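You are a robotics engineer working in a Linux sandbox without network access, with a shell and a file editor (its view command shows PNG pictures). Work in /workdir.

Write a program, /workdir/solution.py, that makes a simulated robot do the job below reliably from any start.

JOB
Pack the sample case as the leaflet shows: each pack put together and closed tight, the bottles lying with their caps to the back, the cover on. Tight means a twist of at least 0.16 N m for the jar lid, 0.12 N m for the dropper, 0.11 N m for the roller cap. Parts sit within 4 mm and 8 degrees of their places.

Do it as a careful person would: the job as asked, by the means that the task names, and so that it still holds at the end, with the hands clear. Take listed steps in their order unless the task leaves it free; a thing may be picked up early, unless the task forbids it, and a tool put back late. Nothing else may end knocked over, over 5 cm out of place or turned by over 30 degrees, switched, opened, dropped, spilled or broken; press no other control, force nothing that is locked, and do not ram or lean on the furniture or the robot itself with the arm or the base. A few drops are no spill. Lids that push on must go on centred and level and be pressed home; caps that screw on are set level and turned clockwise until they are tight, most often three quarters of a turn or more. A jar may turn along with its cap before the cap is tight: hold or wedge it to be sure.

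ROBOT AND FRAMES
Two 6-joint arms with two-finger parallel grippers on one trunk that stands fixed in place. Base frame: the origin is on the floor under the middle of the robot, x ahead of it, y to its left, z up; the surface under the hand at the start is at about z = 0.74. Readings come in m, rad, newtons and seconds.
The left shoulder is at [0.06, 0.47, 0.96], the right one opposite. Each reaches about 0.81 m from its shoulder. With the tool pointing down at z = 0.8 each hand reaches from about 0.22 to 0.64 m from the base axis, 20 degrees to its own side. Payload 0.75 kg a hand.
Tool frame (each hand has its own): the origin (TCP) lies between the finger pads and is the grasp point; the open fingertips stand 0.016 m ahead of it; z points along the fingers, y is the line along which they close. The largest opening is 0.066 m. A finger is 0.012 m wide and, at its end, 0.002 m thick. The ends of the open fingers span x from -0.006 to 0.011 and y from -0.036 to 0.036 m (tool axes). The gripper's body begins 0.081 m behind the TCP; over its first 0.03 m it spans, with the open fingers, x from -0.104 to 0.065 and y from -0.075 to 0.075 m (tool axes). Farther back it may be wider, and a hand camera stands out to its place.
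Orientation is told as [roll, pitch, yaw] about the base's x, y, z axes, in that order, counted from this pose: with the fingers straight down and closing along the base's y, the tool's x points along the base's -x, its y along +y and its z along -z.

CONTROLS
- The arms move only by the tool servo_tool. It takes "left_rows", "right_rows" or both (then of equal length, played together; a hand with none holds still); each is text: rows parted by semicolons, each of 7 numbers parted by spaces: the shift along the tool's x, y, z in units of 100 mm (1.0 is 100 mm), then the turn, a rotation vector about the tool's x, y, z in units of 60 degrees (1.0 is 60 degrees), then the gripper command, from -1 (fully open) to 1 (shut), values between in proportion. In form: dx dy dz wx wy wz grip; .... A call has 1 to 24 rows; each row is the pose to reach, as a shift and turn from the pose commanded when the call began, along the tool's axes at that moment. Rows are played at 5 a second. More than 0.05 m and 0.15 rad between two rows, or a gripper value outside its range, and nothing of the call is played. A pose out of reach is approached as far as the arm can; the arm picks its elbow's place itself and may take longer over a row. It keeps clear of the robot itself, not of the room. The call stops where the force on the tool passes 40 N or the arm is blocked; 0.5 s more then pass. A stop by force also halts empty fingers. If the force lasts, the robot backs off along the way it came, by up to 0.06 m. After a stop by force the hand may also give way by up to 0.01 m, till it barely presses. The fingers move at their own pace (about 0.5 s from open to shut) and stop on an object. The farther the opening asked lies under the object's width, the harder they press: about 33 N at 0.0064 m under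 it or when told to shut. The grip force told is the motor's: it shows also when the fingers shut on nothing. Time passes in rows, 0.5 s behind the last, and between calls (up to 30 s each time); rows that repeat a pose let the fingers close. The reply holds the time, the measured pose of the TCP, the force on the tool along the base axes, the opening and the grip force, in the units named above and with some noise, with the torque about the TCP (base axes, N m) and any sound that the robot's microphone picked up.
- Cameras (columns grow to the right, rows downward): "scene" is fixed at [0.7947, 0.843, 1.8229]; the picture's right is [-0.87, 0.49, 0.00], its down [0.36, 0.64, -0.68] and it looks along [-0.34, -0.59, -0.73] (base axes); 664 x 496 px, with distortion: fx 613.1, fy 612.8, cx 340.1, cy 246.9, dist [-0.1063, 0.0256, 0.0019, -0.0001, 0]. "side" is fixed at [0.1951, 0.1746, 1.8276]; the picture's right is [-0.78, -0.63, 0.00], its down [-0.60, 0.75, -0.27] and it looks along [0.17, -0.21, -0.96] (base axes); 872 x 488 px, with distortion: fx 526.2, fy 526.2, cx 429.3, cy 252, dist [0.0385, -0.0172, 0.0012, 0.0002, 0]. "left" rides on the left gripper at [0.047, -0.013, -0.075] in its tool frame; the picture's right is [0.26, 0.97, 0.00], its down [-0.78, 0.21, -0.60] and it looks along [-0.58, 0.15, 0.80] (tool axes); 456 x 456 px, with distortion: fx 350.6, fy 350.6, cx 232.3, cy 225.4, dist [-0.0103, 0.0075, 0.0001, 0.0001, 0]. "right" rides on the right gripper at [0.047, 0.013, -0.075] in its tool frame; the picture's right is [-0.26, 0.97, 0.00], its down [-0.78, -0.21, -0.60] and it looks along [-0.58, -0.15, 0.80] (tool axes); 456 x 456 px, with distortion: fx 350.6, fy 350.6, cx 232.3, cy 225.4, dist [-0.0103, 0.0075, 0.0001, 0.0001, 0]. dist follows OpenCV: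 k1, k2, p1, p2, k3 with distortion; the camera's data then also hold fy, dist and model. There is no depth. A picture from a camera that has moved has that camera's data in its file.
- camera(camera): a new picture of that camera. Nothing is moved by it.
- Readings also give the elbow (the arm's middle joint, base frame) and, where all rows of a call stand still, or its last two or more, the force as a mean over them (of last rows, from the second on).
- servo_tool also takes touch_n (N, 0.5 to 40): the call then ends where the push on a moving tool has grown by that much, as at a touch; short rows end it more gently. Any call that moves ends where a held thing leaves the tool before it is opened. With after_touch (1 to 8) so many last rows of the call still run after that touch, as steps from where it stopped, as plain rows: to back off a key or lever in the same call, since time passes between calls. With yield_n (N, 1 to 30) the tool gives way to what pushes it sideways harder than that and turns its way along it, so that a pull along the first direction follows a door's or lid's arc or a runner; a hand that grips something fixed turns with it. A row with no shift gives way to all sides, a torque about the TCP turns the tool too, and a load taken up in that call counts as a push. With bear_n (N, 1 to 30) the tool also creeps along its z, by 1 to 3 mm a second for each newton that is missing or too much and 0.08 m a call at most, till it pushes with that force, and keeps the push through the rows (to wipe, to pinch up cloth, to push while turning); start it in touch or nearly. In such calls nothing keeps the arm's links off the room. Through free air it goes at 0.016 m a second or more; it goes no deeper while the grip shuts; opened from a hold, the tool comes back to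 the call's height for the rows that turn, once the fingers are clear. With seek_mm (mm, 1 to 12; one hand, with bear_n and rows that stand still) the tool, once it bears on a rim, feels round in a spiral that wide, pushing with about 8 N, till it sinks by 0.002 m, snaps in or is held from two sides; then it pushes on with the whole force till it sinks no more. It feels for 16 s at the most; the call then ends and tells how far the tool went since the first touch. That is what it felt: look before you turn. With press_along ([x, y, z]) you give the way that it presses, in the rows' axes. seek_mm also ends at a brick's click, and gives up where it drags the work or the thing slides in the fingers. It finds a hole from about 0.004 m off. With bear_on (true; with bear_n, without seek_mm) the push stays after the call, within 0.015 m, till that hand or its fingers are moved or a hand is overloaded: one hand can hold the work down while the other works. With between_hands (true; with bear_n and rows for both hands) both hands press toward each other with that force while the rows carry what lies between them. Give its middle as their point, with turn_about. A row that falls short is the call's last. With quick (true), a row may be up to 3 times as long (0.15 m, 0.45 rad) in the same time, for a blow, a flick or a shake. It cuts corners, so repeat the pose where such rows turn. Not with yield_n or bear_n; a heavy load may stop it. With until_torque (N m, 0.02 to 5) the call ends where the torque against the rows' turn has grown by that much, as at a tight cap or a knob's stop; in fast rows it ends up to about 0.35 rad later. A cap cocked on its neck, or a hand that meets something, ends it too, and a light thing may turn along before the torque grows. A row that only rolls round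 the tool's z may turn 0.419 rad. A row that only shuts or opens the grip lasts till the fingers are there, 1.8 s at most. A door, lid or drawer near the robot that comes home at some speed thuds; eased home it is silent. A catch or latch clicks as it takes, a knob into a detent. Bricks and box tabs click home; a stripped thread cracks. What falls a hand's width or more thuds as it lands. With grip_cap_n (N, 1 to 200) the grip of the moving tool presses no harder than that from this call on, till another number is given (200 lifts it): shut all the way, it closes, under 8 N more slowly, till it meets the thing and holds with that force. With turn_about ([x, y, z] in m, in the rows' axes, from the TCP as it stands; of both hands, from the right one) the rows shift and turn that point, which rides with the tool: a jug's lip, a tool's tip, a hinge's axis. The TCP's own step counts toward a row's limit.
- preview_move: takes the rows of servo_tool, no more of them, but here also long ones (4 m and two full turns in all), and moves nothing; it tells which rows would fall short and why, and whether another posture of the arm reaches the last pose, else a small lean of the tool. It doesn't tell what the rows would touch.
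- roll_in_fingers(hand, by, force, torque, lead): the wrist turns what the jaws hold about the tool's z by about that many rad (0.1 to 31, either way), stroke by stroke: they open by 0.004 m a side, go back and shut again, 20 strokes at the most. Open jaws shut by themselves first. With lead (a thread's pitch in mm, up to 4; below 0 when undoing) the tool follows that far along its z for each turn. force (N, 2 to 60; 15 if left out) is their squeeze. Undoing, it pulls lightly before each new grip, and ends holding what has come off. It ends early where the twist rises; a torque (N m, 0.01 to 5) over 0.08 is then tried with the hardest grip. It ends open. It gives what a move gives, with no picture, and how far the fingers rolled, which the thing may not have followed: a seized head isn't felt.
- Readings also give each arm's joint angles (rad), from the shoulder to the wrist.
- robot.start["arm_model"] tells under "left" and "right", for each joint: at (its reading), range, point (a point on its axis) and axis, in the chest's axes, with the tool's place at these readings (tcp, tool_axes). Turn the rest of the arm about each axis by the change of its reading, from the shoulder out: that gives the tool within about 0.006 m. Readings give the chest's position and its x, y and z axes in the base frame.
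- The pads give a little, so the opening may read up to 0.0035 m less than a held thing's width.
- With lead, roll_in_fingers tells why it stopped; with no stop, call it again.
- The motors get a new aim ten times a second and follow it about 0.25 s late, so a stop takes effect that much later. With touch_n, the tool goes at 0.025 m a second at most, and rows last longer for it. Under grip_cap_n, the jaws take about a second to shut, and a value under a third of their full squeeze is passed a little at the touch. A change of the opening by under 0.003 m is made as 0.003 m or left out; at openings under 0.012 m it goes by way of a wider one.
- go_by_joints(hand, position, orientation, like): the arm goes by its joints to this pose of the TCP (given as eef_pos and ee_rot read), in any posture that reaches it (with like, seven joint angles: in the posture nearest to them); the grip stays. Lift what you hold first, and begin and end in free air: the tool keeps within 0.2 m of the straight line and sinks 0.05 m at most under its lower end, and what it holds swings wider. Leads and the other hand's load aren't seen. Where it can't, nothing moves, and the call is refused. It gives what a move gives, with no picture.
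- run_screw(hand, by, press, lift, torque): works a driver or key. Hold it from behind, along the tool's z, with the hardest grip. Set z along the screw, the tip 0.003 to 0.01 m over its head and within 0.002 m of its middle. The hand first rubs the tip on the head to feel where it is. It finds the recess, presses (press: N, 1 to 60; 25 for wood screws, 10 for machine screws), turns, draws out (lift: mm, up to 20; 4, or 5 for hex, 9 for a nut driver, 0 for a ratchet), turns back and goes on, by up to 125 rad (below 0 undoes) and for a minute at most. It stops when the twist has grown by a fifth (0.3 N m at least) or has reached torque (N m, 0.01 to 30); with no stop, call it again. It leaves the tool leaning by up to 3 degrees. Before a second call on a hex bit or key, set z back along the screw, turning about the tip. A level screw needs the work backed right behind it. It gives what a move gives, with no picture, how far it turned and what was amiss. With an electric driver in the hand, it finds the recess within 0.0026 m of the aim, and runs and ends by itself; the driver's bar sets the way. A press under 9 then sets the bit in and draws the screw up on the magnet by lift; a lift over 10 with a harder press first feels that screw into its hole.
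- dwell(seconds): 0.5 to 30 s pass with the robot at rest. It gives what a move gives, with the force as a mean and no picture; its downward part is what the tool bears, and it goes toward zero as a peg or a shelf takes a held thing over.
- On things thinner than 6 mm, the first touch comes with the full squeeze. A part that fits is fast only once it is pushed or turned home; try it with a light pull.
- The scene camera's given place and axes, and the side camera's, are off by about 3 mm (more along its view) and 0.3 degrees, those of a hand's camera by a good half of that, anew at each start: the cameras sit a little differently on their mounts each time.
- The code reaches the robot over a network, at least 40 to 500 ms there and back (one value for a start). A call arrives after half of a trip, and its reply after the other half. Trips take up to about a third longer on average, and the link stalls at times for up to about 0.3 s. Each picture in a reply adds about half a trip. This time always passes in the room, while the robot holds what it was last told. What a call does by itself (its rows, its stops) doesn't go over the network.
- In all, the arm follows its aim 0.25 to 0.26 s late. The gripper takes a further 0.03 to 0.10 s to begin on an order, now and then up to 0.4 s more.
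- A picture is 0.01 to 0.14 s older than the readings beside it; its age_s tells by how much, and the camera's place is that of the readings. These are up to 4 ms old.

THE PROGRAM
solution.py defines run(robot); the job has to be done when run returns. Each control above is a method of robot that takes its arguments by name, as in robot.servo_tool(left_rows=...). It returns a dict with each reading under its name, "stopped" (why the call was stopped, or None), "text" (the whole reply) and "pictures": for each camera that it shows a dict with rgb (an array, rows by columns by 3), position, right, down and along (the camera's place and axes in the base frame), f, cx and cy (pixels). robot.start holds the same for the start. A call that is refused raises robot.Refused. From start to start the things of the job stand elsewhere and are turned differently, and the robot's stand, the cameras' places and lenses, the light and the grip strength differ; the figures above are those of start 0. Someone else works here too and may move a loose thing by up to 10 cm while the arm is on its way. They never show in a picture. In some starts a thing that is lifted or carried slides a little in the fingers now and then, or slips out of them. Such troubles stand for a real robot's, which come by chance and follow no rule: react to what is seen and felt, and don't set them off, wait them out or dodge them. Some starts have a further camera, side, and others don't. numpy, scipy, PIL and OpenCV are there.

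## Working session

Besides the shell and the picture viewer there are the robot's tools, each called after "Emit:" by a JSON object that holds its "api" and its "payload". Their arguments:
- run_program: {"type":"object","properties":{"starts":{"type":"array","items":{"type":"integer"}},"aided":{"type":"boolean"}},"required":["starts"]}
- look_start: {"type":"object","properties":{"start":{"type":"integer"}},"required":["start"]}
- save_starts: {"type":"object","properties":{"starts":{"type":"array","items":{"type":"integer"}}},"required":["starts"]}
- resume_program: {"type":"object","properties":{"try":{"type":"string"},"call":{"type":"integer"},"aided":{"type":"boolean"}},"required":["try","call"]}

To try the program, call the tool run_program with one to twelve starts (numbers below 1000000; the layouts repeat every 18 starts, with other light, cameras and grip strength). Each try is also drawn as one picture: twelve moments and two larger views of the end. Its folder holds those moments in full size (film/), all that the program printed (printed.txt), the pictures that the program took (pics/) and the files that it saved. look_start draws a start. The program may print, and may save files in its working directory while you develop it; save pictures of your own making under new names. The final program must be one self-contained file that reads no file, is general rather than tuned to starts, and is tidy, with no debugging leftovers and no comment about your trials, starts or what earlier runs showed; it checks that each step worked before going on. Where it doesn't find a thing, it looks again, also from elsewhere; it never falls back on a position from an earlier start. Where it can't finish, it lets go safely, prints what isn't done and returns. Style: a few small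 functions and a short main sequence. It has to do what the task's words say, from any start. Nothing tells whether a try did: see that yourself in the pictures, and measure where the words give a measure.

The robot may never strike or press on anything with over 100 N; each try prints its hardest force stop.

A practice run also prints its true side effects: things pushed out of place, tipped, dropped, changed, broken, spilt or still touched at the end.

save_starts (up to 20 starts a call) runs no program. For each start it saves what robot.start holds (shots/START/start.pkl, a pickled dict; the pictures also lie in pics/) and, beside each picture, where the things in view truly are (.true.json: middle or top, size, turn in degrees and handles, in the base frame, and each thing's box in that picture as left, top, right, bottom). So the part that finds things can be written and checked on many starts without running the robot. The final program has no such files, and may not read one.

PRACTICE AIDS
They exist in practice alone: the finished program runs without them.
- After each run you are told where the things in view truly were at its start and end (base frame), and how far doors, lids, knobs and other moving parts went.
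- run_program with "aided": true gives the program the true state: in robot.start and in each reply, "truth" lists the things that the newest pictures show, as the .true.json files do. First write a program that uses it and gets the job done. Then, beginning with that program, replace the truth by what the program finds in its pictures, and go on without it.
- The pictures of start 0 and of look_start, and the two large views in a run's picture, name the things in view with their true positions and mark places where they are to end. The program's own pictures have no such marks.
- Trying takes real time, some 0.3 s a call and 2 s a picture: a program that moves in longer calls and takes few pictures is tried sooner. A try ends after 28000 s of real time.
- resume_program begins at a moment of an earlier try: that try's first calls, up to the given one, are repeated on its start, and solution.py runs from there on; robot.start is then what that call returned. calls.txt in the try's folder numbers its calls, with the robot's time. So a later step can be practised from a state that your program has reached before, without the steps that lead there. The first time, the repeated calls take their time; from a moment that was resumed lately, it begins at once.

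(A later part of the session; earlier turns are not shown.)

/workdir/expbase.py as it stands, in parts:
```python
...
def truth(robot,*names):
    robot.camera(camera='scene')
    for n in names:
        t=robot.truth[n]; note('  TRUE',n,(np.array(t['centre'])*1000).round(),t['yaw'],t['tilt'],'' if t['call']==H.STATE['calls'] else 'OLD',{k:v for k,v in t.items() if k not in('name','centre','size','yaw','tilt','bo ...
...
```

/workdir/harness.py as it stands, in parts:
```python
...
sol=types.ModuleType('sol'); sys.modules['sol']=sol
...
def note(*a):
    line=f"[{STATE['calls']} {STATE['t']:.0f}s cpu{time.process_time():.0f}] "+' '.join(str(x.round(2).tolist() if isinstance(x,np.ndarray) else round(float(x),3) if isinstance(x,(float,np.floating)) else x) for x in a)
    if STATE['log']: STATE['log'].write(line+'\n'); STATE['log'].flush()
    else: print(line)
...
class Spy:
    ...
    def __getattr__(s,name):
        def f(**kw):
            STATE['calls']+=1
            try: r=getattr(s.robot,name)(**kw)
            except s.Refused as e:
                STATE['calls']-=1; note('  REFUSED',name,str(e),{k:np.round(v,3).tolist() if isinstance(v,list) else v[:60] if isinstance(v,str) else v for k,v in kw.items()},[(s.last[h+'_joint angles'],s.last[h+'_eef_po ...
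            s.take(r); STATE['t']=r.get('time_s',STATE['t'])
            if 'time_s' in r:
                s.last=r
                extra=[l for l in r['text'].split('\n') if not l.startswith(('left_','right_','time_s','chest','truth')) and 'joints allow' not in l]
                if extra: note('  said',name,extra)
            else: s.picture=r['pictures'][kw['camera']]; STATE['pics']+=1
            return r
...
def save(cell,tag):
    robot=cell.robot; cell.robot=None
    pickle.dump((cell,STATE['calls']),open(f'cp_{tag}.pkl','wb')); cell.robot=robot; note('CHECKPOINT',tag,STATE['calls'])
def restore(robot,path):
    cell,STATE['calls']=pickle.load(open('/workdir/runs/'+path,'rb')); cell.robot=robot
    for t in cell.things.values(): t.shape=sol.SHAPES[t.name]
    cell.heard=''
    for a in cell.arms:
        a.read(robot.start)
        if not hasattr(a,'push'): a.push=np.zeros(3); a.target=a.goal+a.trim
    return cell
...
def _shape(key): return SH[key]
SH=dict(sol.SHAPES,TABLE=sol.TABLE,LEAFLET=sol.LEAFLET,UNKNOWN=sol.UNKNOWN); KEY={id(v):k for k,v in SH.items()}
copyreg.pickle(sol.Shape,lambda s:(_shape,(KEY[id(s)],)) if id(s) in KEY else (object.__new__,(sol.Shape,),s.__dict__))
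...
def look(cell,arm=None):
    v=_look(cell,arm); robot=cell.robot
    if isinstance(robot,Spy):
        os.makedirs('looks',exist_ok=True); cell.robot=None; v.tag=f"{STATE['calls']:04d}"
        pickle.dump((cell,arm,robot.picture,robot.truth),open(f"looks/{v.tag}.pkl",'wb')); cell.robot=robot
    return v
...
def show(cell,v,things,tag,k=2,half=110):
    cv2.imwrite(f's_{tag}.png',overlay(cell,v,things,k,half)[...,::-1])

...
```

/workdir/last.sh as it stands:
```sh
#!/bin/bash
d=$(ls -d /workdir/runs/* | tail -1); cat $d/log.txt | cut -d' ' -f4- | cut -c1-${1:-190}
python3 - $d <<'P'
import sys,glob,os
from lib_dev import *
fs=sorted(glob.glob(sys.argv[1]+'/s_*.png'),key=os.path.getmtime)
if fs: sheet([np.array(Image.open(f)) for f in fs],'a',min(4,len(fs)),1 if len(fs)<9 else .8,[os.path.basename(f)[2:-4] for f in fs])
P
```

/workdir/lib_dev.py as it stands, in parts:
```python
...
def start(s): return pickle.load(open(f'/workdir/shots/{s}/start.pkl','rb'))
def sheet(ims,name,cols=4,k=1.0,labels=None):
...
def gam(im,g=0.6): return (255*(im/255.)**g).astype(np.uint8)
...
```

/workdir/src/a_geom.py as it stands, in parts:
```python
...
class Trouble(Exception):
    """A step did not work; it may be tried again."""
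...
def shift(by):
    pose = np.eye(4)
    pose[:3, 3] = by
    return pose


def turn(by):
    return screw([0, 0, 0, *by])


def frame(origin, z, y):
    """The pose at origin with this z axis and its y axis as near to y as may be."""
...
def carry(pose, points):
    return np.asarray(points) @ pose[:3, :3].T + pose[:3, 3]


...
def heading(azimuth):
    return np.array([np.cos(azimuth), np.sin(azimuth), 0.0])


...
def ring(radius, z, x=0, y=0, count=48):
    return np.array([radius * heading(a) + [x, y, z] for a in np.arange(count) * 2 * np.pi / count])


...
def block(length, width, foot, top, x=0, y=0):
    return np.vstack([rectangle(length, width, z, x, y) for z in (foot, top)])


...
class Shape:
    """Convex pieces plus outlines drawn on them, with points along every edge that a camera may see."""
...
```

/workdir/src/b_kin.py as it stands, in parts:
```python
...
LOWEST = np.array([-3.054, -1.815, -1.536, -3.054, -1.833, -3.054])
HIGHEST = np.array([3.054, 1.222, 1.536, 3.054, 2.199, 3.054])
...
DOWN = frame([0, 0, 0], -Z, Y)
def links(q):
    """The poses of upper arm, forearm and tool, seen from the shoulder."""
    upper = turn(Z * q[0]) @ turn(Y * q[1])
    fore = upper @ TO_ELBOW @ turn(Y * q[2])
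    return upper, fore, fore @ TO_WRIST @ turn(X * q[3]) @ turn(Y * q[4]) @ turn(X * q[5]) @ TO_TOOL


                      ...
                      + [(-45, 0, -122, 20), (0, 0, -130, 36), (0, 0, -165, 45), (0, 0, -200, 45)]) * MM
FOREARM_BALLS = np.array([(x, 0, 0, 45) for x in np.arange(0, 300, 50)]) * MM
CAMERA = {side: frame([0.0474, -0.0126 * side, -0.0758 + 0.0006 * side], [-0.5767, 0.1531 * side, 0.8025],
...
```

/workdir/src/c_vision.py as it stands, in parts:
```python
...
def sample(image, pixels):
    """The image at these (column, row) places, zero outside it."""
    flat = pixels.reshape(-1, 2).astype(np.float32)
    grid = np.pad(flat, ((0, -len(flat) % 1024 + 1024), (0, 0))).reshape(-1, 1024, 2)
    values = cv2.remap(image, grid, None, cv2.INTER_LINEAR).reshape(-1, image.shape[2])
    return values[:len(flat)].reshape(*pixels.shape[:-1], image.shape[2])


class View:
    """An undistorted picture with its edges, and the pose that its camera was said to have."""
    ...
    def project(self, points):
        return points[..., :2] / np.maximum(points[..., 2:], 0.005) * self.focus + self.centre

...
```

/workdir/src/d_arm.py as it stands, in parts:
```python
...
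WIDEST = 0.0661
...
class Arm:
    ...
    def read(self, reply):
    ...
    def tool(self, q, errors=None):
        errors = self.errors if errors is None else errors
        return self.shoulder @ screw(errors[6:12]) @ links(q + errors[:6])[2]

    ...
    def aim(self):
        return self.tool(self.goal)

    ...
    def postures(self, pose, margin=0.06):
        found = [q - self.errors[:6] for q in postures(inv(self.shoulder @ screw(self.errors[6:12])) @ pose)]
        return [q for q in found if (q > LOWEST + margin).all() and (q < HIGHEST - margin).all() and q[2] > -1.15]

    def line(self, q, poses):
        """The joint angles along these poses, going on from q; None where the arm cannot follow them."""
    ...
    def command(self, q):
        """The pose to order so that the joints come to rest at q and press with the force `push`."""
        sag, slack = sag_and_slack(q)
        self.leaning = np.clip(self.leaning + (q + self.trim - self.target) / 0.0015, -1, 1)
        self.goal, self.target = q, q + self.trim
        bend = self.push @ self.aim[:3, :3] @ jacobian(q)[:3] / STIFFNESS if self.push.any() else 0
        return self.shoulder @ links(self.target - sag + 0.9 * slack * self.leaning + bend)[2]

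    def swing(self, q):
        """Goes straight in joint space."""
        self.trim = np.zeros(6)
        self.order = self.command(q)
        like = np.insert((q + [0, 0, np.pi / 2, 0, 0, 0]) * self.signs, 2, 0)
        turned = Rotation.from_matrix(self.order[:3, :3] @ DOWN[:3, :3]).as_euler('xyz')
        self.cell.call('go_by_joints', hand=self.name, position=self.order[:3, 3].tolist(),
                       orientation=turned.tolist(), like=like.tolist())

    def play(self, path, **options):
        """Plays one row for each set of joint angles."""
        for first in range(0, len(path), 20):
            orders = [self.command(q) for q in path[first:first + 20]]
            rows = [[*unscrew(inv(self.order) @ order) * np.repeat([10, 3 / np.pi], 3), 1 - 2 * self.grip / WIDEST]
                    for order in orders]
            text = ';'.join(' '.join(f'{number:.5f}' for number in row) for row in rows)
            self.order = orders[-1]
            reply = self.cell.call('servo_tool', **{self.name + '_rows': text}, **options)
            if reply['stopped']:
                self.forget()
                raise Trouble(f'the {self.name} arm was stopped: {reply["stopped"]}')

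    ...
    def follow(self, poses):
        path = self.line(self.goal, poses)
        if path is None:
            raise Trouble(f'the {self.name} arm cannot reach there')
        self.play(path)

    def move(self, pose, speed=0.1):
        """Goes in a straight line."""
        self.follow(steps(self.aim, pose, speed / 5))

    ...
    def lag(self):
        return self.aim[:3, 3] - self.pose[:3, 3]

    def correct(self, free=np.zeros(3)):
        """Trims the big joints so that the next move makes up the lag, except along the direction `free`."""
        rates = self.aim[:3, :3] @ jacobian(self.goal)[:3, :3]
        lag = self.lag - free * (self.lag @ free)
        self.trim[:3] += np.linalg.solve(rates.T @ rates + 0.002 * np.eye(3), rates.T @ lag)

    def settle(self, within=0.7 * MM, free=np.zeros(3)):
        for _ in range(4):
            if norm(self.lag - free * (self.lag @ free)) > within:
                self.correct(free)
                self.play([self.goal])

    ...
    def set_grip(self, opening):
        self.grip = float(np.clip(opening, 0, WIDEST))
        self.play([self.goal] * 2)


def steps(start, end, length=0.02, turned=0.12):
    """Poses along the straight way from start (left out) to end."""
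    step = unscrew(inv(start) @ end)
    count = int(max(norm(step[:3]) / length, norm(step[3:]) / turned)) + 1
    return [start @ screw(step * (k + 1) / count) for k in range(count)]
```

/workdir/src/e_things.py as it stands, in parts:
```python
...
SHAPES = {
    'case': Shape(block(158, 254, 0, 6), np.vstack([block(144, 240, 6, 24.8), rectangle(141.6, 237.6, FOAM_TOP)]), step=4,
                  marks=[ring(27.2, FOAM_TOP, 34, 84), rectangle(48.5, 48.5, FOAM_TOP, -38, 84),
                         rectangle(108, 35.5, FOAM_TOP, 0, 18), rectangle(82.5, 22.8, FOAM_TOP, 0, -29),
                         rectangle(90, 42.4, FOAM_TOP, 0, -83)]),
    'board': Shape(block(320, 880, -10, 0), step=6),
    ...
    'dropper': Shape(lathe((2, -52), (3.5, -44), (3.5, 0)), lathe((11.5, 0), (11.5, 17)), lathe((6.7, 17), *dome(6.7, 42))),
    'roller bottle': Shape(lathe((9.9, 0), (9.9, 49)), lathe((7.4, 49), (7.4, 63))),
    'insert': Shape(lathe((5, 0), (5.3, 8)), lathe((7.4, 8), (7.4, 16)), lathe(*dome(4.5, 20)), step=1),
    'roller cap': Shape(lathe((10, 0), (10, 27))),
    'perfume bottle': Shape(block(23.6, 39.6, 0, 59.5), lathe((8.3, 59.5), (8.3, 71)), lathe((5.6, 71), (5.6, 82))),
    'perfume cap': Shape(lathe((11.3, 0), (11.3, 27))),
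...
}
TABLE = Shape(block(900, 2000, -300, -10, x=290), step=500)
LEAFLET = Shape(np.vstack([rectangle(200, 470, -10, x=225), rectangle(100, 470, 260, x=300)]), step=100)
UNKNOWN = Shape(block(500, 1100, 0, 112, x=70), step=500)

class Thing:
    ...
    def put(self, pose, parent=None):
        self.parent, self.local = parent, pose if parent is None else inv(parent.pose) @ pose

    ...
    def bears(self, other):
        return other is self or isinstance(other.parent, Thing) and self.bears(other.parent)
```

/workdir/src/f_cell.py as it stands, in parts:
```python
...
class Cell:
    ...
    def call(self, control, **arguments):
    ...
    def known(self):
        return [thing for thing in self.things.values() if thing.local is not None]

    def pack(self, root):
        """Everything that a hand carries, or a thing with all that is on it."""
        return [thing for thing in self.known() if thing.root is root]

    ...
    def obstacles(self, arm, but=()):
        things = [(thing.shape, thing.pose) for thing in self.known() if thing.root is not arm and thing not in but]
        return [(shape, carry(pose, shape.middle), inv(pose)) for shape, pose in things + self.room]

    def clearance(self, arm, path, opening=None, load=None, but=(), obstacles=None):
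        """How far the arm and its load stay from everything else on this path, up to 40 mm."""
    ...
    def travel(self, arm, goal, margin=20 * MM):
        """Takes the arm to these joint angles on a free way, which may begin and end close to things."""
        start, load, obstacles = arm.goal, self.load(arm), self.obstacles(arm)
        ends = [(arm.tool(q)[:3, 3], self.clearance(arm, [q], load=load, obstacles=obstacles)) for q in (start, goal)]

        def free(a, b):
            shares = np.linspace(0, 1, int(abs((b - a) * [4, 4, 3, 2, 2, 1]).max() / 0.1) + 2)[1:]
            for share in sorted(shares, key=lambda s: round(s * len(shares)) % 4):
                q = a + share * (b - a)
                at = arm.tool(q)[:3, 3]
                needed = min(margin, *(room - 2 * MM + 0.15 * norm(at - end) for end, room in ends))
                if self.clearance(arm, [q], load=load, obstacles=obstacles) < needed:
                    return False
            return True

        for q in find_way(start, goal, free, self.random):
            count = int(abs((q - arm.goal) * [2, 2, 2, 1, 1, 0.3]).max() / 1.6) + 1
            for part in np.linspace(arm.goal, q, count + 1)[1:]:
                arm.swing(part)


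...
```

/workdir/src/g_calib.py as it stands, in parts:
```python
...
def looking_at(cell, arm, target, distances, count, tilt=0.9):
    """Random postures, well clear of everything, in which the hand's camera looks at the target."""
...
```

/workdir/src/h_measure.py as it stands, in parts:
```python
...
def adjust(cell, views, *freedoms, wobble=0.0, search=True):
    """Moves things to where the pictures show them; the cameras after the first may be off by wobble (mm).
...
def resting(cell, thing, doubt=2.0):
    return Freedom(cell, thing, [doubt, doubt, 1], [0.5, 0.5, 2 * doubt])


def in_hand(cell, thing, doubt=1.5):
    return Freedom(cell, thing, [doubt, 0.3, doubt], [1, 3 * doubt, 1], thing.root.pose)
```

View /workdir/view/a.png

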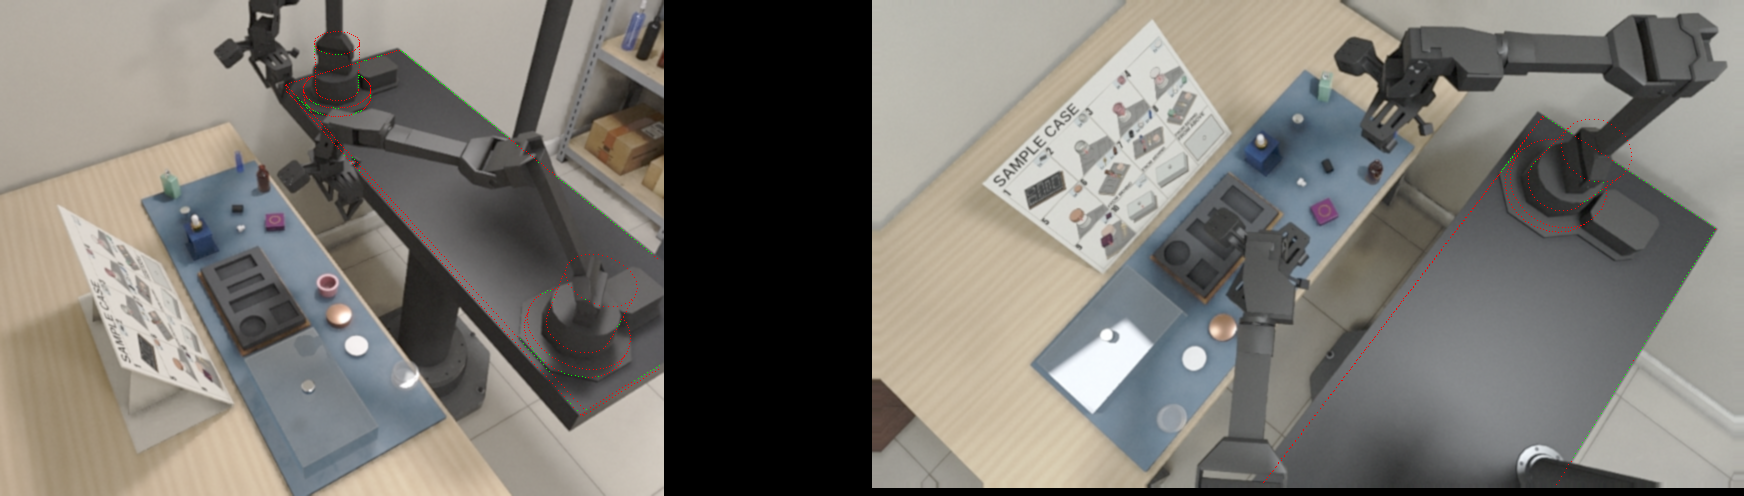

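```bash
cd /workdir && python3 - <<'P'
p='/workdir/src/e_things.py'; s=open(p).read()
s=s.replace("UNKNOWN = Shape(","""STAND = Shape(block(430, 1210, 760, 835, x=-30), *(np.vstack([ring(radius, z, 60, y, 12) for z in (835, top)])
                                                   for y in (470, -470) for radius, top in ((110, 855), (80, 1020))), step=500)
UNKNOWN = Shape(""")
open(p,'w').write(s)
p='/workdir/src/f_cell.py'; s=open(p).read()
s=s.replace("for shape, pose in things + self.room]","for shape, pose in things + self.room + [(STAND, np.eye(4))]]")
s=s.replace('''            count = int(abs((q - arm.goal) * [2, 2, 2, 1, 1, 0.3]).max() / 1.6) + 1
            for part in np.linspace(arm.goal, q, count + 1)[1:]:
                arm.swing(part)
''','''            arm.swing(q)
''')
open(p,'w').write(s)
p='/workdir/src/b_kin.py'; s=open(p).read()
s=s.replace("FOREARM_BALLS = np.array([(x, 0, 0, 45) for x in np.arange(0, 300, 50)]) * MM","FOREARM_BALLS = np.array([(x, 0, 0, 45) for x in np.arange(0, 300, 50)]) * MM")
open(p,'w').write(s)
p='/workdir/src/d_arm.py'; s=open(p).read()
a=s.index("    def swing(self, q):"); b=s.index("    def play(")
s=s[:a]+'''    def swing(self, q):
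        """Goes straight in joint space: by rows, or by the robot's own joint move where the wrist comes near to straight."""
        self.trim = np.zeros(6)
        if min(abs(q[4]), abs(self.goal[4])) > 0.2 and q[4] * self.goal[4] > 0:
            fine = [links(part)[2] for part in np.linspace(self.goal, q, 21)]
            longest = max(max(norm(step[:3]) / 0.04, norm(step[3:]) / 0.12) for step in map(small_step, fine, fine[1:]))
            return self.play(np.linspace(self.goal, q, int(max(20 * longest, abs(q - self.goal).max() / 0.15)) + 2)[1:])
        for part in np.linspace(self.goal, q, int(abs((q - self.goal) * [2, 2, 2, 1, 1, 0.3]).max() / 1.6) + 2)[1:]:
            order = self.command(part)
            like = np.insert((part + [0, 0, np.pi / 2, 0, 0, 0]) * self.signs, 2, 0)
            turned = Rotation.from_matrix(order[:3, :3] @ DOWN[:3, :3]).as_euler('xyz')
            self.cell.call('go_by_joints', hand=self.name, position=order[:3, 3].tolist(),
                           orientation=turned.tolist(), like=like.tolist())
            self.order = order

'''+s[b:]
open(p,'w').write(s)
p='/workdir/harness.py'; s=open(p).read()
s=s.replace("UNKNOWN=sol.UNKNOWN","UNKNOWN=sol.UNKNOWN,STAND=sol.STAND")
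open(p,'w').write(s)

open('/workdir/src/i_skills.py','w').write('''

# ---------------------------------------------------------------- grasping and setting down

ROUND, SQUARE, FLAT = np.arange(0, 360, 15), np.arange(0, 360, 90), np.array([0, 180])
Grip = namedtuple('Grip', 'pose width bonus')
Way = namedtuple('Way', 'score pose start')


def grips(width, station, leans, back, azimuths=ROUND):
    """Tool poses in a thing's frame, the first lean preferred. Lean is 0 from its top, 90 from its side (degrees);
    the fingertips reach `back` past its axis at the height `station` (mm)."""
    return [Grip(frame(Z * station * MM, heading(azimuth) * np.sin(lean * DEG) - Z * np.cos(lean * DEG),
                       heading(azimuth + np.pi / 2)) @ shift(np.array([-3, 0, back - 16.4]) * MM), width * MM, -0.12 * rank)
            for rank, lean in enumerate(leans) for azimuth in azimuths * DEG]


def spun(pose, azimuths=ROUND):
    return [pose @ turn(Z * azimuth * DEG) for azimuth in azimuths]


def ease(q):
    """From 1 for a posture far from all limits down to 0."""
    return min(1, *((q - LOWEST) / 0.5), *((HIGHEST - q) / 0.5), (abs(q[4]) - 0.15) / 0.35, (q[2] + 1.2) / 0.4) - 0.1 * abs(q[3])


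def ways(cell, arm, poses, exits, opening, load=None, but=(), floor=-np.inf):
    """The ways to these tool poses that score above floor; exits(pose) lists the poses that a straight move must
    be free to, and each way starts at the first of them."""
    grounds = [cell['board'], *but]
    things, under = cell.obstacles(arm, grounds), [row for row in cell.obstacles(arm) if row[0] is SHAPES['board']]
    load = np.zeros((0, 3)) if load is None else load
    for score, index, q in sorted(((ease(q), index, q) for index, pose in enumerate(poses) for q in arm.postures(pose)),
                                  key=lambda row: -row[0]):
        if score + 1 <= floor or score < -0.15:
            return
        lines = [arm.line(q, steps(poses[index], end)) for end in exits(poses[index])]
        if None in lines:
            continue
        path = [q] + sum(lines, [])
        room = cell.clearance(arm, path, opening, load, but, things)
        score = min(score, *(ease(line[-1]) + 0.2 for line in lines)) + min(room / (12 * MM), 1)
        if room > 1.5 * MM and score > floor and cell.clearance(arm, [q], opening, load[:0], but, under) > 0.3 * MM:
            floor = score
            yield Way(score, poses[index], lines[0][-1])


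def best_way(*arguments, **options):
    return max(ways(*arguments, **options), key=lambda way: way.score, default=None)


def backed(pose, by=45 * MM):
    return pose @ shift(-Z * by)


def raised(pose, by=40 * MM):
    return shift(Z * by) @ pose


def wide(grip, spare=24 * MM):
    return min(grip.width + spare, WIDEST)


def way_down(cell, arm, thing, grip, goals, but=(), floor=-np.inf):
    """The best way to set a thing, held by this grip, at one of the goals."""
    skin = np.vstack([carry(inv(grip.pose) @ inv(thing.pose) @ part.pose, part.shape.skin)
                      for part in cell.known() if thing.bears(part)])
    return best_way(cell, arm, [goal @ grip.pose for goal in goals], lambda pose: [raised(pose), backed(pose, 30 * MM)],
                    wide(grip, 10 * MM), skin[skin[:, 2] < -1], [*cell.pack(thing.root if thing.root is thing else thing), thing, *but], floor)


def plan_pick(cell, arm, thing, options, goals=None, but=(), pose=None, lift=40 * MM):
    """The best grip, and the way to it, with which the thing can be taken (from pose) and set at one of the goals."""
    pose, best = thing.pose if pose is None else pose, (-np.inf, None, None)
    for grip in options:
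        if abs((pose @ grip.pose)[2, 1]) < 0.2:
            floor = best[0] - grip.bonus
            way = best_way(cell, arm, [pose @ grip.pose], lambda at: [backed(at), raised(at, lift)], wide(grip),
                           but=cell.pack(thing.root), floor=floor)
            down = way and (way_down(cell, arm, thing, grip, goals, but, floor) if goals else way)
            if down:
                best = (min(way.score, down.score) + grip.bonus, grip, way)
    return best


def close_on(arm, thing, width, squeeze=None):
    """Shuts the fingers on a thing and checks that it is between them."""
    arm.grip = width - squeeze if squeeze else 0.0
    arm.play([arm.goal] * 5)
    note('  closed on', thing.name, arm.opening * 1000)
    if not -2.6 * MM < arm.opening - width < 2 * MM:
        raise Trouble(f'missed the {thing.name}')


def take_over(arm, thing):
    """Notes that the thing is now in the hand, drawn to the middle between the fingers."""
    local = inv(arm.pose) @ thing.pose
    thing.put(arm.pose @ shift(-Y * carry(local, thing.shape.middle)[1]) @ local, arm)


def creep_to(arm, pose, along):
    """Goes the last stretch to pose, making up the lag on the way."""
    arm.move(shift(-along * 8 * MM) @ pose)
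    arm.correct()
    arm.move(shift(-along * 3 * MM) @ pose, 0.03)
    arm.correct()
    arm.move(pose, 0.03)


def pick(cell, arm, thing, options, goals=None, but=(), squeeze=None, lift=40 * MM):
    _, grip, way = plan_pick(cell, arm, thing, options, goals, but, lift=lift)
    if grip is None:
        raise Trouble(f'found no way to take the {thing.name}')
    note('pick', thing.name, _, way.start)
    arm.grip = wide(grip)
    cell.travel(arm, way.start)
    arm.set_grip(wide(grip))
    adjust(cell, [cell.look(arm)], resting(cell, thing))
    creep_to(arm, thing.pose @ grip.pose, arm.aim[:3, 2])
    note('  lag', arm.lag * 1000)
    close_on(arm, thing, grip.width, squeeze)
    take_over(arm, thing)
    arm.move(raised(arm.aim, lift))
    adjust(cell, [cell.look(arm)], in_hand(cell, thing))
    return grip


def lower(arm, pose):
    """Goes down to pose in short steps, or till something holds the hand up; gives how far above pose it is."""
    for step in steps(arm.aim, pose, 3 * MM):
        arm.correct(Z)
        arm.follow([step])
        note('    lower', arm.lag * 1000, (arm.pose[2, 3] - pose[2, 3]) * 1000)
        if arm.lag[2] < -2.5 * MM:
            break
    return arm.pose[2, 3] - pose[2, 3]


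def let_go(arm, thing, parent=None, pose=None, spare=10 * MM):
    arm.push = np.zeros(3)
    arm.move(shift(-arm.lag * Z) @ arm.aim)
    thing.put(thing.pose if pose is None else pose, parent)
    arm.set_grip(arm.opening + spare)
    arm.move(backed(arm.aim, 30 * MM))
''')
P
cat > exp.py <<'P'
AZ=np.arange(0,360,15)*DEG
def lying(t,way=0):
    return shift(t['centre'])@turn(Z*(t['yaw']+way)*DEG)@turn(Y*np.pi/2)@shift(-Z*t['size'][2]/2)
def lookat(cell,a,p,n,d=(.14,.18)):
    vs=[]
    for q in looking_at(cell,a,p,d,n): cell.travel(a,q); vs.append(cell.look(a))
    return vs
def go(robot):
    cell=H.restore(robot,'007_start9/cp_cal.pkl'); a=cell.right
    cell['perfume bottle'].local=cell['perfume bottle'].local@turn(Z*np.pi/2)
    ins,cap,bot=cell['insert'],cell['roller cap'],cell['roller bottle']
    ins.put(lying(robot.truth['insert'],180)); cap.put(lying(robot.truth['roller cap'],180))
    vs=lookat(cell,a,cap.middle,4); adjust(cell,vs,resting(cell,cap),wobble=.7)
    for k,v in enumerate(vs): H.show(cell,v,[cap],f'cap{k}',4,55)
    vs=lookat(cell,a,bot.middle+Z*.02,4); adjust(cell,vs,resting(cell,bot),wobble=.7); note(bot.middle*1000)
    for k,v in enumerate(vs): H.show(cell,v,[bot],f'bot{k}',3,73)
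    goals=spun(bot.pose@shift(Z*.055))
    g=pick(cell,a,ins,grips(14.8,13.5,(60,65,70,55),4),goals,[bot]); truth(robot,'insert'); note(ins.middle*1000)
    H.show(cell,cell.look(a),[ins],'held',4,55)
    way=way_down(cell,a,ins,Grip(inv(ins.local),g.width,0),goals,[bot]); cell.travel(a,way.start)
    a.move(raised(way.pose,.02)); a.settle()
    v=cell.look(a); adjust(cell,[v],in_hand(cell,ins,1),resting(cell,bot,1)); H.show(cell,v,[ins,bot],'over',2,110)
    truth(robot,'insert','roller bottle'); note(ins.middle*1000,bot.middle*1000)
    H.save(cell,'over')
P
```

```text
(no output)
```

Emit:
{"api": "resume_program", "payload": {"try": "007_start9", "call": 67, "aided": true}}

```text
start 9: the program ran to its end; ended at 94 s after 2 calls; force stops 0; side effects: none; picture: runs/015_start9/film.png
truly, at the start (base frame, m): cream jar middle [0.297, 0.413, 0.766], turned -32.0 degrees; inner cup middle [0.513, 0.192, 0.764], turned 48.0 degrees; jar liner middle [0.289, 0.138, 0.754], turned -60.0 degrees; dropper bottle middle [0.392, -0.149, 0.788], turned 37.0 degrees; roller bottle middle [0.264, -0.253, 0.781], turned 116.0 degrees; perfume bottle middle [0.311, -0.074, 0.791], turned 41.0 degrees; powder compact middle [0.287, -0.409, 0.759], turned -12.0 degrees; case cover middle [0.455, 0.382, 0.787], turned 88.0 degrees; jar lid middle [0.297, 0.037, 0.758], turned 128.0 degrees; dropper middle [0.487, -0.18, 0.809], turned -90.0 degrees; roller insert middle [0.516, -0.368, 0.757], turned 38.0 degrees; roller cap middle [0.344, -0.417, 0.76], turned 4.0 degrees; perfume cap middle [0.453, -0.401, 0.763], turned 29.0 degrees; dropper hanger middle [0.487, -0.18, 0.782], turned -90.0 degrees; kitting board middle [0.402, 0.02, 0.745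], turned -90.0 degrees; sample case middle [0.447, 0.02, 0.763], turned -90.0 degrees
truly, at the end (base frame, m): cream jar middle [0.297, 0.413, 0.766], turned -32.0 degrees; inner cup middle [0.513, 0.192, 0.764], turned 48.0 degrees; jar liner middle [0.289, 0.138, 0.754], turned -60.0 degrees; dropper bottle middle [0.392, -0.149, 0.788], turned 37.0 degrees; roller bottle middle [0.264, -0.253, 0.781], turned 116.0 degrees; perfume bottle middle [0.311, -0.074, 0.791], turned 41.0 degrees; powder compact middle [0.287, -0.409, 0.759], turned -12.0 degrees; case cover middle [0.455, 0.382, 0.787], turned 88.0 degrees; jar lid middle [0.297, 0.037, 0.758], turned 128.0 degrees; dropper middle [0.487, -0.18, 0.809], turned -90.0 degrees; roller insert middle [0.516, -0.368, 0.757], turned 38.0 degrees; roller cap middle [0.344, -0.417, 0.76], turned 4.0 degrees; perfume cap middle [0.453, -0.401, 0.763], turned 29.0 degrees; dropper hanger middle [0.487, -0.18, 0.782], turned -90.0 degrees
```

```bash
cd /workdir && ./last.sh 230
```

```text
  said servo_tool ['the right forearm leant on something, up to 26 N', 'stops so far: 1', 'stopped in row 5 (right hand): the arm was blocked; the commanded pose is now the measured one']
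CRASH Trouble the right arm was stopped: stopped in row 5 (right hand): the arm was blocked; the commanded pose is now the measured one | play:114 < swing:94 < travel:96 < lookat:6 < go:13 < run:5
```

View /workdir/view/a.png

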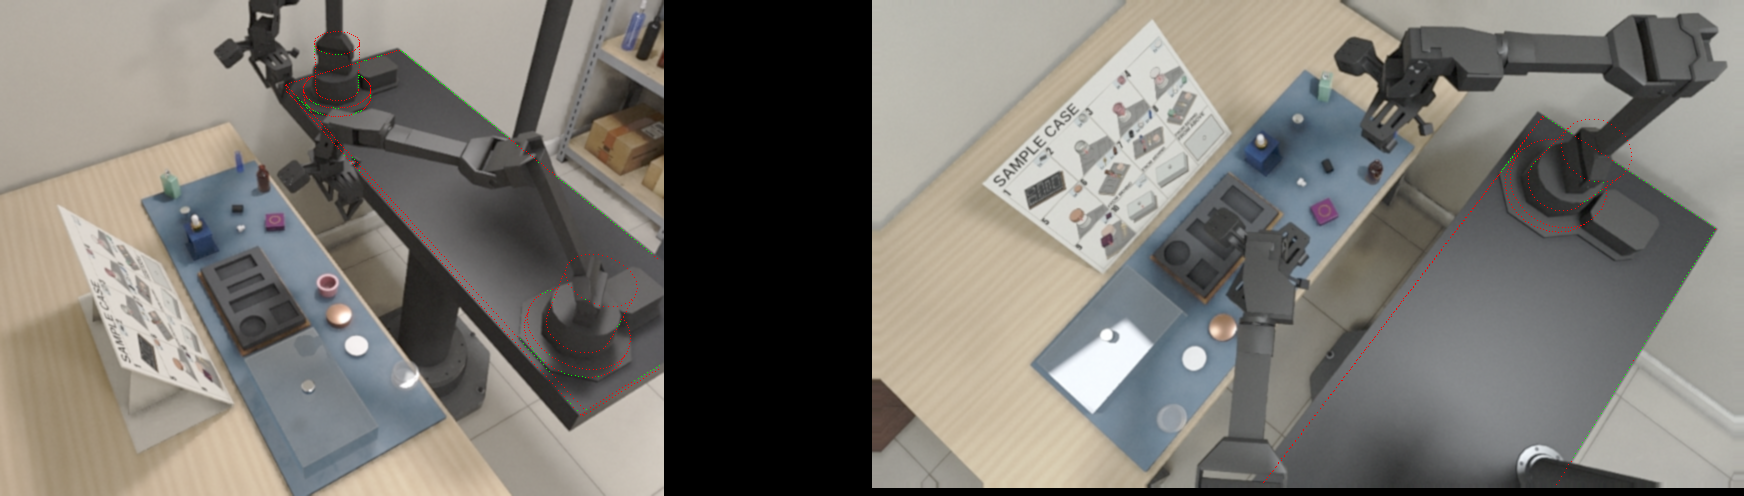

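```bash
cd /workdir && ls runs/015_start9/film | tail -4; python3 - <<'P'
import glob
from lib_dev import *
fs=sorted(glob.glob('runs/015_start9/film/*'))
sheet([gam(np.array(Image.open(f).convert('RGB')),.7) for f in fs[-2:]],'a',2)
P
python3 - <<'P'
p='/workdir/harness.py'; s=open(p).read()
s=s.replace("if extra: note('  said',name,extra)","if extra: note('  said',name,extra,[r[h+'_joint angles'] for h in('left','right')] if r.get('stopped') else '')")
open(p,'w').write(s)
P
cat > t16.py <<'P'
import harness as H,pickle
globals().update({k:v for k,v in H.sol.__dict__.items() if not k.startswith('__')})
cell,_=pickle.load(open('runs/007_start9/cp_cal.pkl','rb'))
for t in cell.things.values(): t.shape=SHAPES[t.name]
cell['perfume bottle'].local=cell['perfume bottle'].local@turn(Z*np.pi/2)
a=cell.right; print(a.goal)
for q in looking_at(cell,a,np.array([.344,-.417,.76]),(.14,.18),4): print(q.round(2),a.tool(q)[:3,3].round(3))
P
python3 t16.py
```

```text
08_93s.png
09_94s.png
10_94s.png
11_94s.png
[ 0.2234766  -0.44138604  0.46367947  0.          1.5485029   0.2234766 ]
[-0.57  0.57  0.68  1.14  1.2   1.1 ] [ 0.373 -0.467  0.809]
[-0.1   0.41  0.42  0.4   1.36  0.08] [ 0.342 -0.421  0.841]
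[ 0.35  0.79 -0.07 -0.02  1.81  0.62] [ 0.36  -0.368  0.821]
[ 0.63  0.37  0.55 -0.76  1.04 -1.96] [ 0.381 -0.389  0.826]
```

View /workdir/view/a.png

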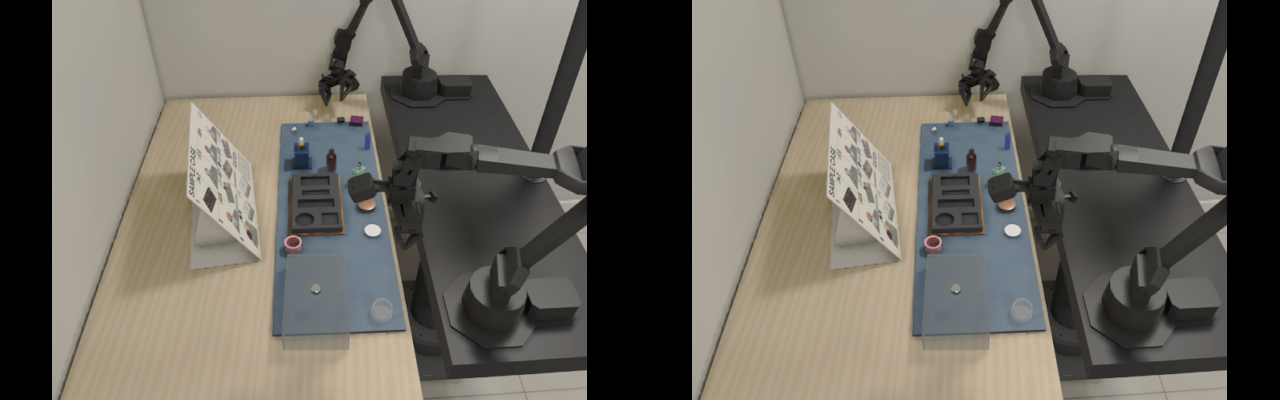

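```bash
cd /workdir && cat > t15.py <<'P'
import harness as H
from lib_dev import *
globals().update({k:v for k,v in H.sol.__dict__.items() if not k.startswith('__')})
ims=[]
for s in range(18):
    st=start(s); cam='side' if 'side' in st['pictures'] and 0 else 'scene'; v=View(st['pictures'][cam]); back=inv(v.pose)
    xs=np.arange(1.1,0.0,-0.004); ys=np.arange(1.0,-1.0,-0.004)
    P=np.stack([*np.meshgrid(xs,ys,indexing='ij'),np.full((len(xs),len(ys)),.74)],-1)
    im=np.ascontiguousarray(gam(np.clip(sample(v.rgb,v.project(carry(back,P))),0,255),.8))
    for y in (-.5,-.6,-.7,.6,.7): im[::4,int((1-y)/.004)]=(255,0,0)
    ims.append(im)
sheet(ims,'a',4,.9,range(18))
P
python3 t15.py
```

```text
(no output)
```

View /workdir/view/a.png

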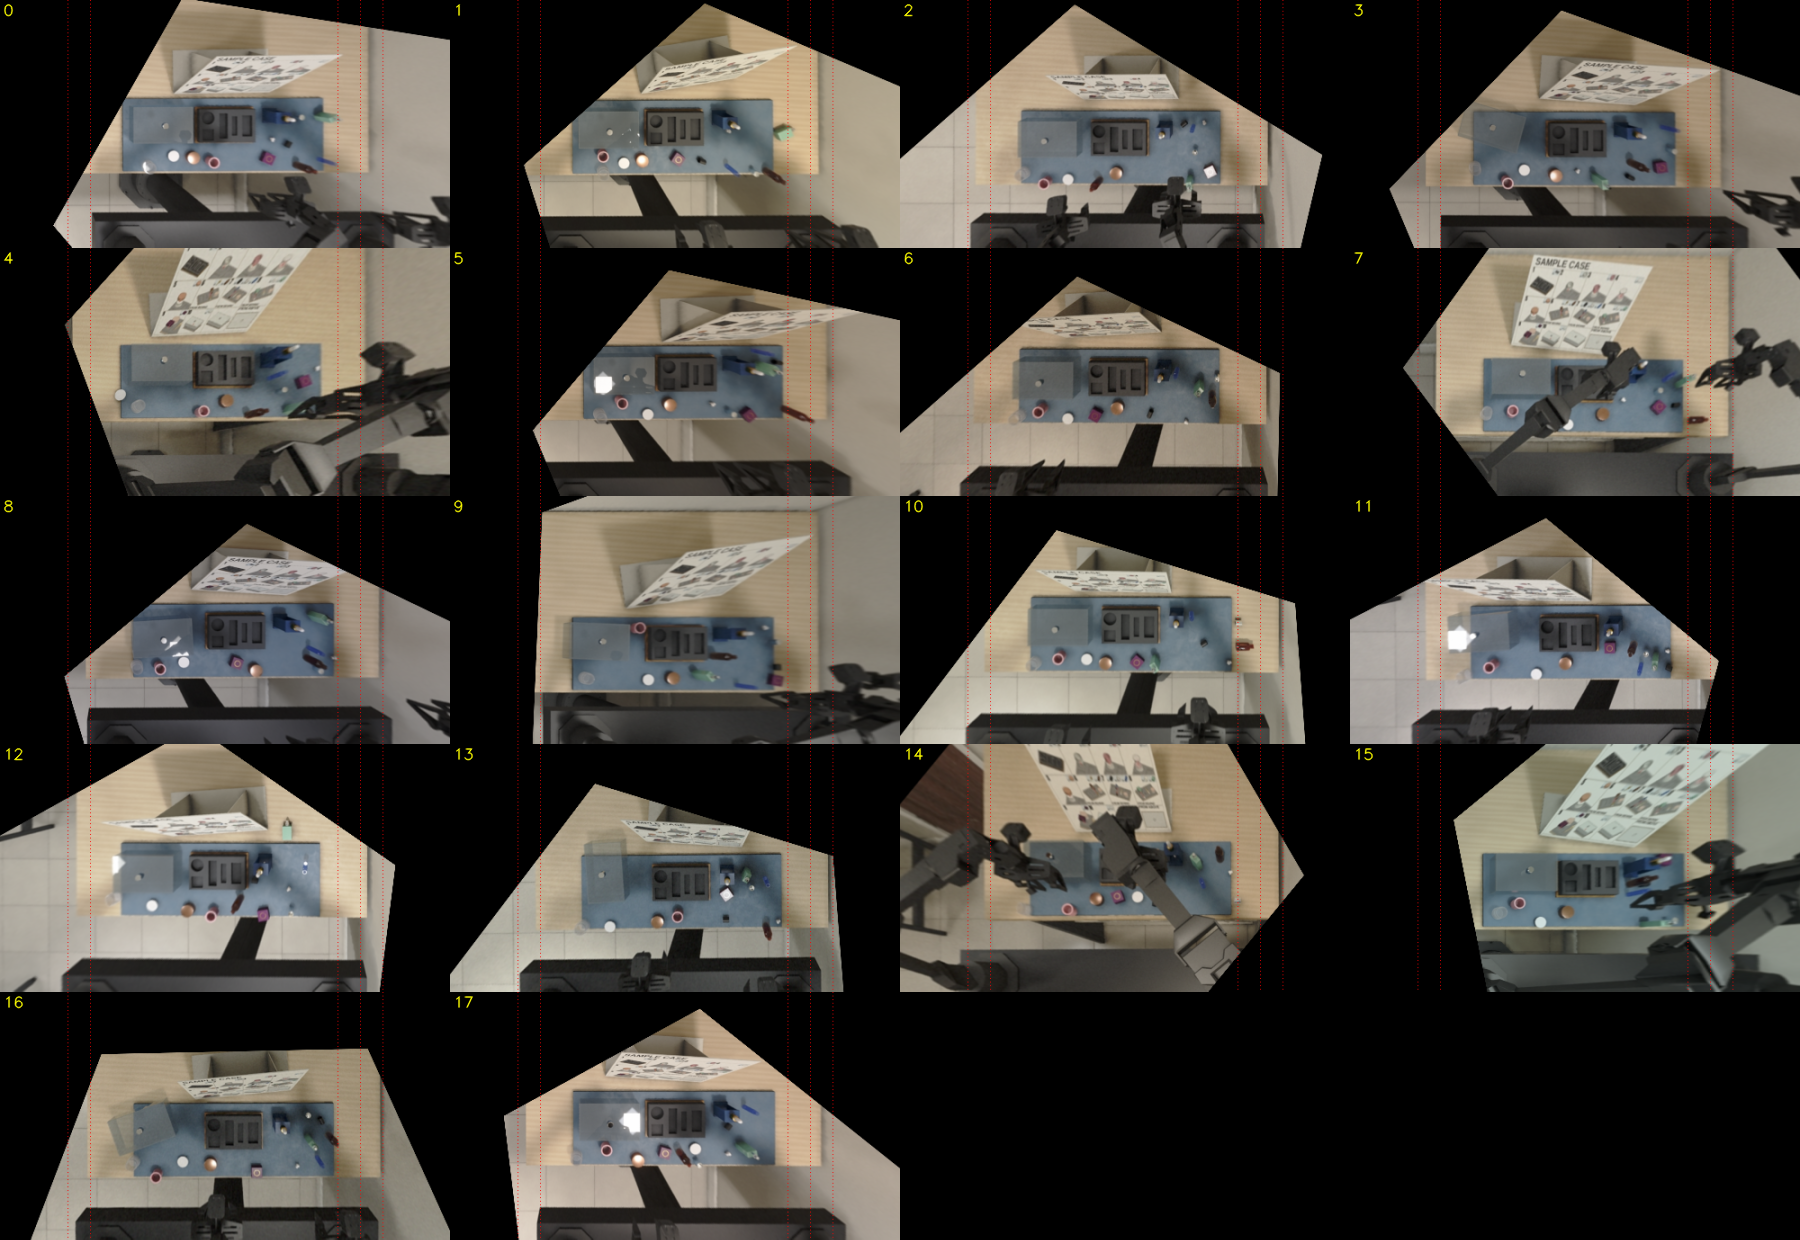

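```bash
cd /workdir && python3 - <<'P'
p='/workdir/src/e_things.py'; s=open(p).read()
s=s.replace("TABLE = Shape(block(900, 2000, -300, -10, x=290), step=500)","TABLE = Shape(block(900, 1300, -300, -10, x=285), block(3000, 200, -300, 1000, y=-750), step=500)")
open(p,'w').write(s)
p='/workdir/harness.py'; s=open(p).read()
s=s.replace("    cell.heard=''\n","    cell.heard=''; cell.room=[(sol.TABLE,cell['board'].pose),(sol.LEAFLET,cell['board'].pose@sol.shift([.045,0,0]))]\n")
open(p,'w').write(s)
P
```

```text
(no output)
```

Emit:
{"api": "resume_program", "payload": {"try": "007_start9", "call": 67, "aided": true}}

```text
start 9: the program ran to its end; ended at 159 s after 38 calls; force stops 0; side effects: none; picture: runs/016_start9/film.png
truly, at the start (base frame, m): cream jar middle [0.297, 0.413, 0.766], turned -32.0 degrees; inner cup middle [0.513, 0.192, 0.764], turned 48.0 degrees; jar liner middle [0.289, 0.138, 0.754], turned -60.0 degrees; dropper bottle middle [0.392, -0.149, 0.788], turned 37.0 degrees; roller bottle middle [0.264, -0.253, 0.781], turned 116.0 degrees; perfume bottle middle [0.311, -0.074, 0.791], turned 41.0 degrees; powder compact middle [0.287, -0.409, 0.759], turned -12.0 degrees; case cover middle [0.455, 0.382, 0.787], turned 88.0 degrees; jar lid middle [0.297, 0.037, 0.758], turned 128.0 degrees; dropper middle [0.487, -0.18, 0.809], turned -90.0 degrees; roller insert middle [0.516, -0.368, 0.757], turned 38.0 degrees; roller cap middle [0.344, -0.417, 0.76], turned 4.0 degrees; perfume cap middle [0.453, -0.401, 0.763], turned 29.0 degrees; dropper hanger middle [0.487, -0.18, 0.782], turned -90.0 degrees; kitting board middle [0.402, 0.02, 0.745], turned -90.0 degrees; sample case middle [0.447, 0.02,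 0.763], turned -90.0 degrees
truly, at the end (base frame, m): cream jar middle [0.297, 0.413, 0.766], turned -32.0 degrees; inner cup middle [0.513, 0.192, 0.764], turned 48.0 degrees; jar liner middle [0.289, 0.138, 0.754], turned -60.0 degrees; dropper bottle middle [0.392, -0.149, 0.788], turned 37.0 degrees; roller bottle middle [0.264, -0.253, 0.781], turned 116.0 degrees; perfume bottle middle [0.311, -0.074, 0.791], turned 41.0 degrees; powder compact middle [0.287, -0.409, 0.759], turned -12.0 degrees; case cover middle [0.455, 0.382, 0.787], turned 88.0 degrees; jar lid middle [0.297, 0.037, 0.758], turned 128.0 degrees; dropper middle [0.487, -0.18, 0.809], turned -90.0 degrees; roller insert middle [0.516, -0.368, 0.757], turned 38.0 degrees; roller cap middle [0.344, -0.417, 0.76], turned 4.0 degrees; perfume cap middle [0.453, -0.401, 0.763], turned 29.0 degrees; dropper hanger middle [0.487, -0.18, 0.782], turned -90.0 degrees; kitting board middle [0.402, 0.02, 0.745], turned -90.0 degrees; sample case middle [0.447, 0.02, 0.763], turned -90.0 degrees
```

```bash
cd /workdir && ./last.sh 230
```

```text
  adjust ('roller cap', [1.7, -1.0, 0.8, -0.0, 0.2, 0.0], 0.61) [74, 100, 99, 98]
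  adjust ('roller bottle', [0.6, -1.2, 1.9, -0.1, -0.7, 0.9], 0.43) [190, 190, 188, 191]
[264.57, -254.24, 782.89]
CRASH ValueError setting an array element with a sequence. The requested array has an inhomogeneous shape after 1 dimensions. The detected shape was (3,) + inhomogeneous part. | pick:30 < go:18 < run:5
```

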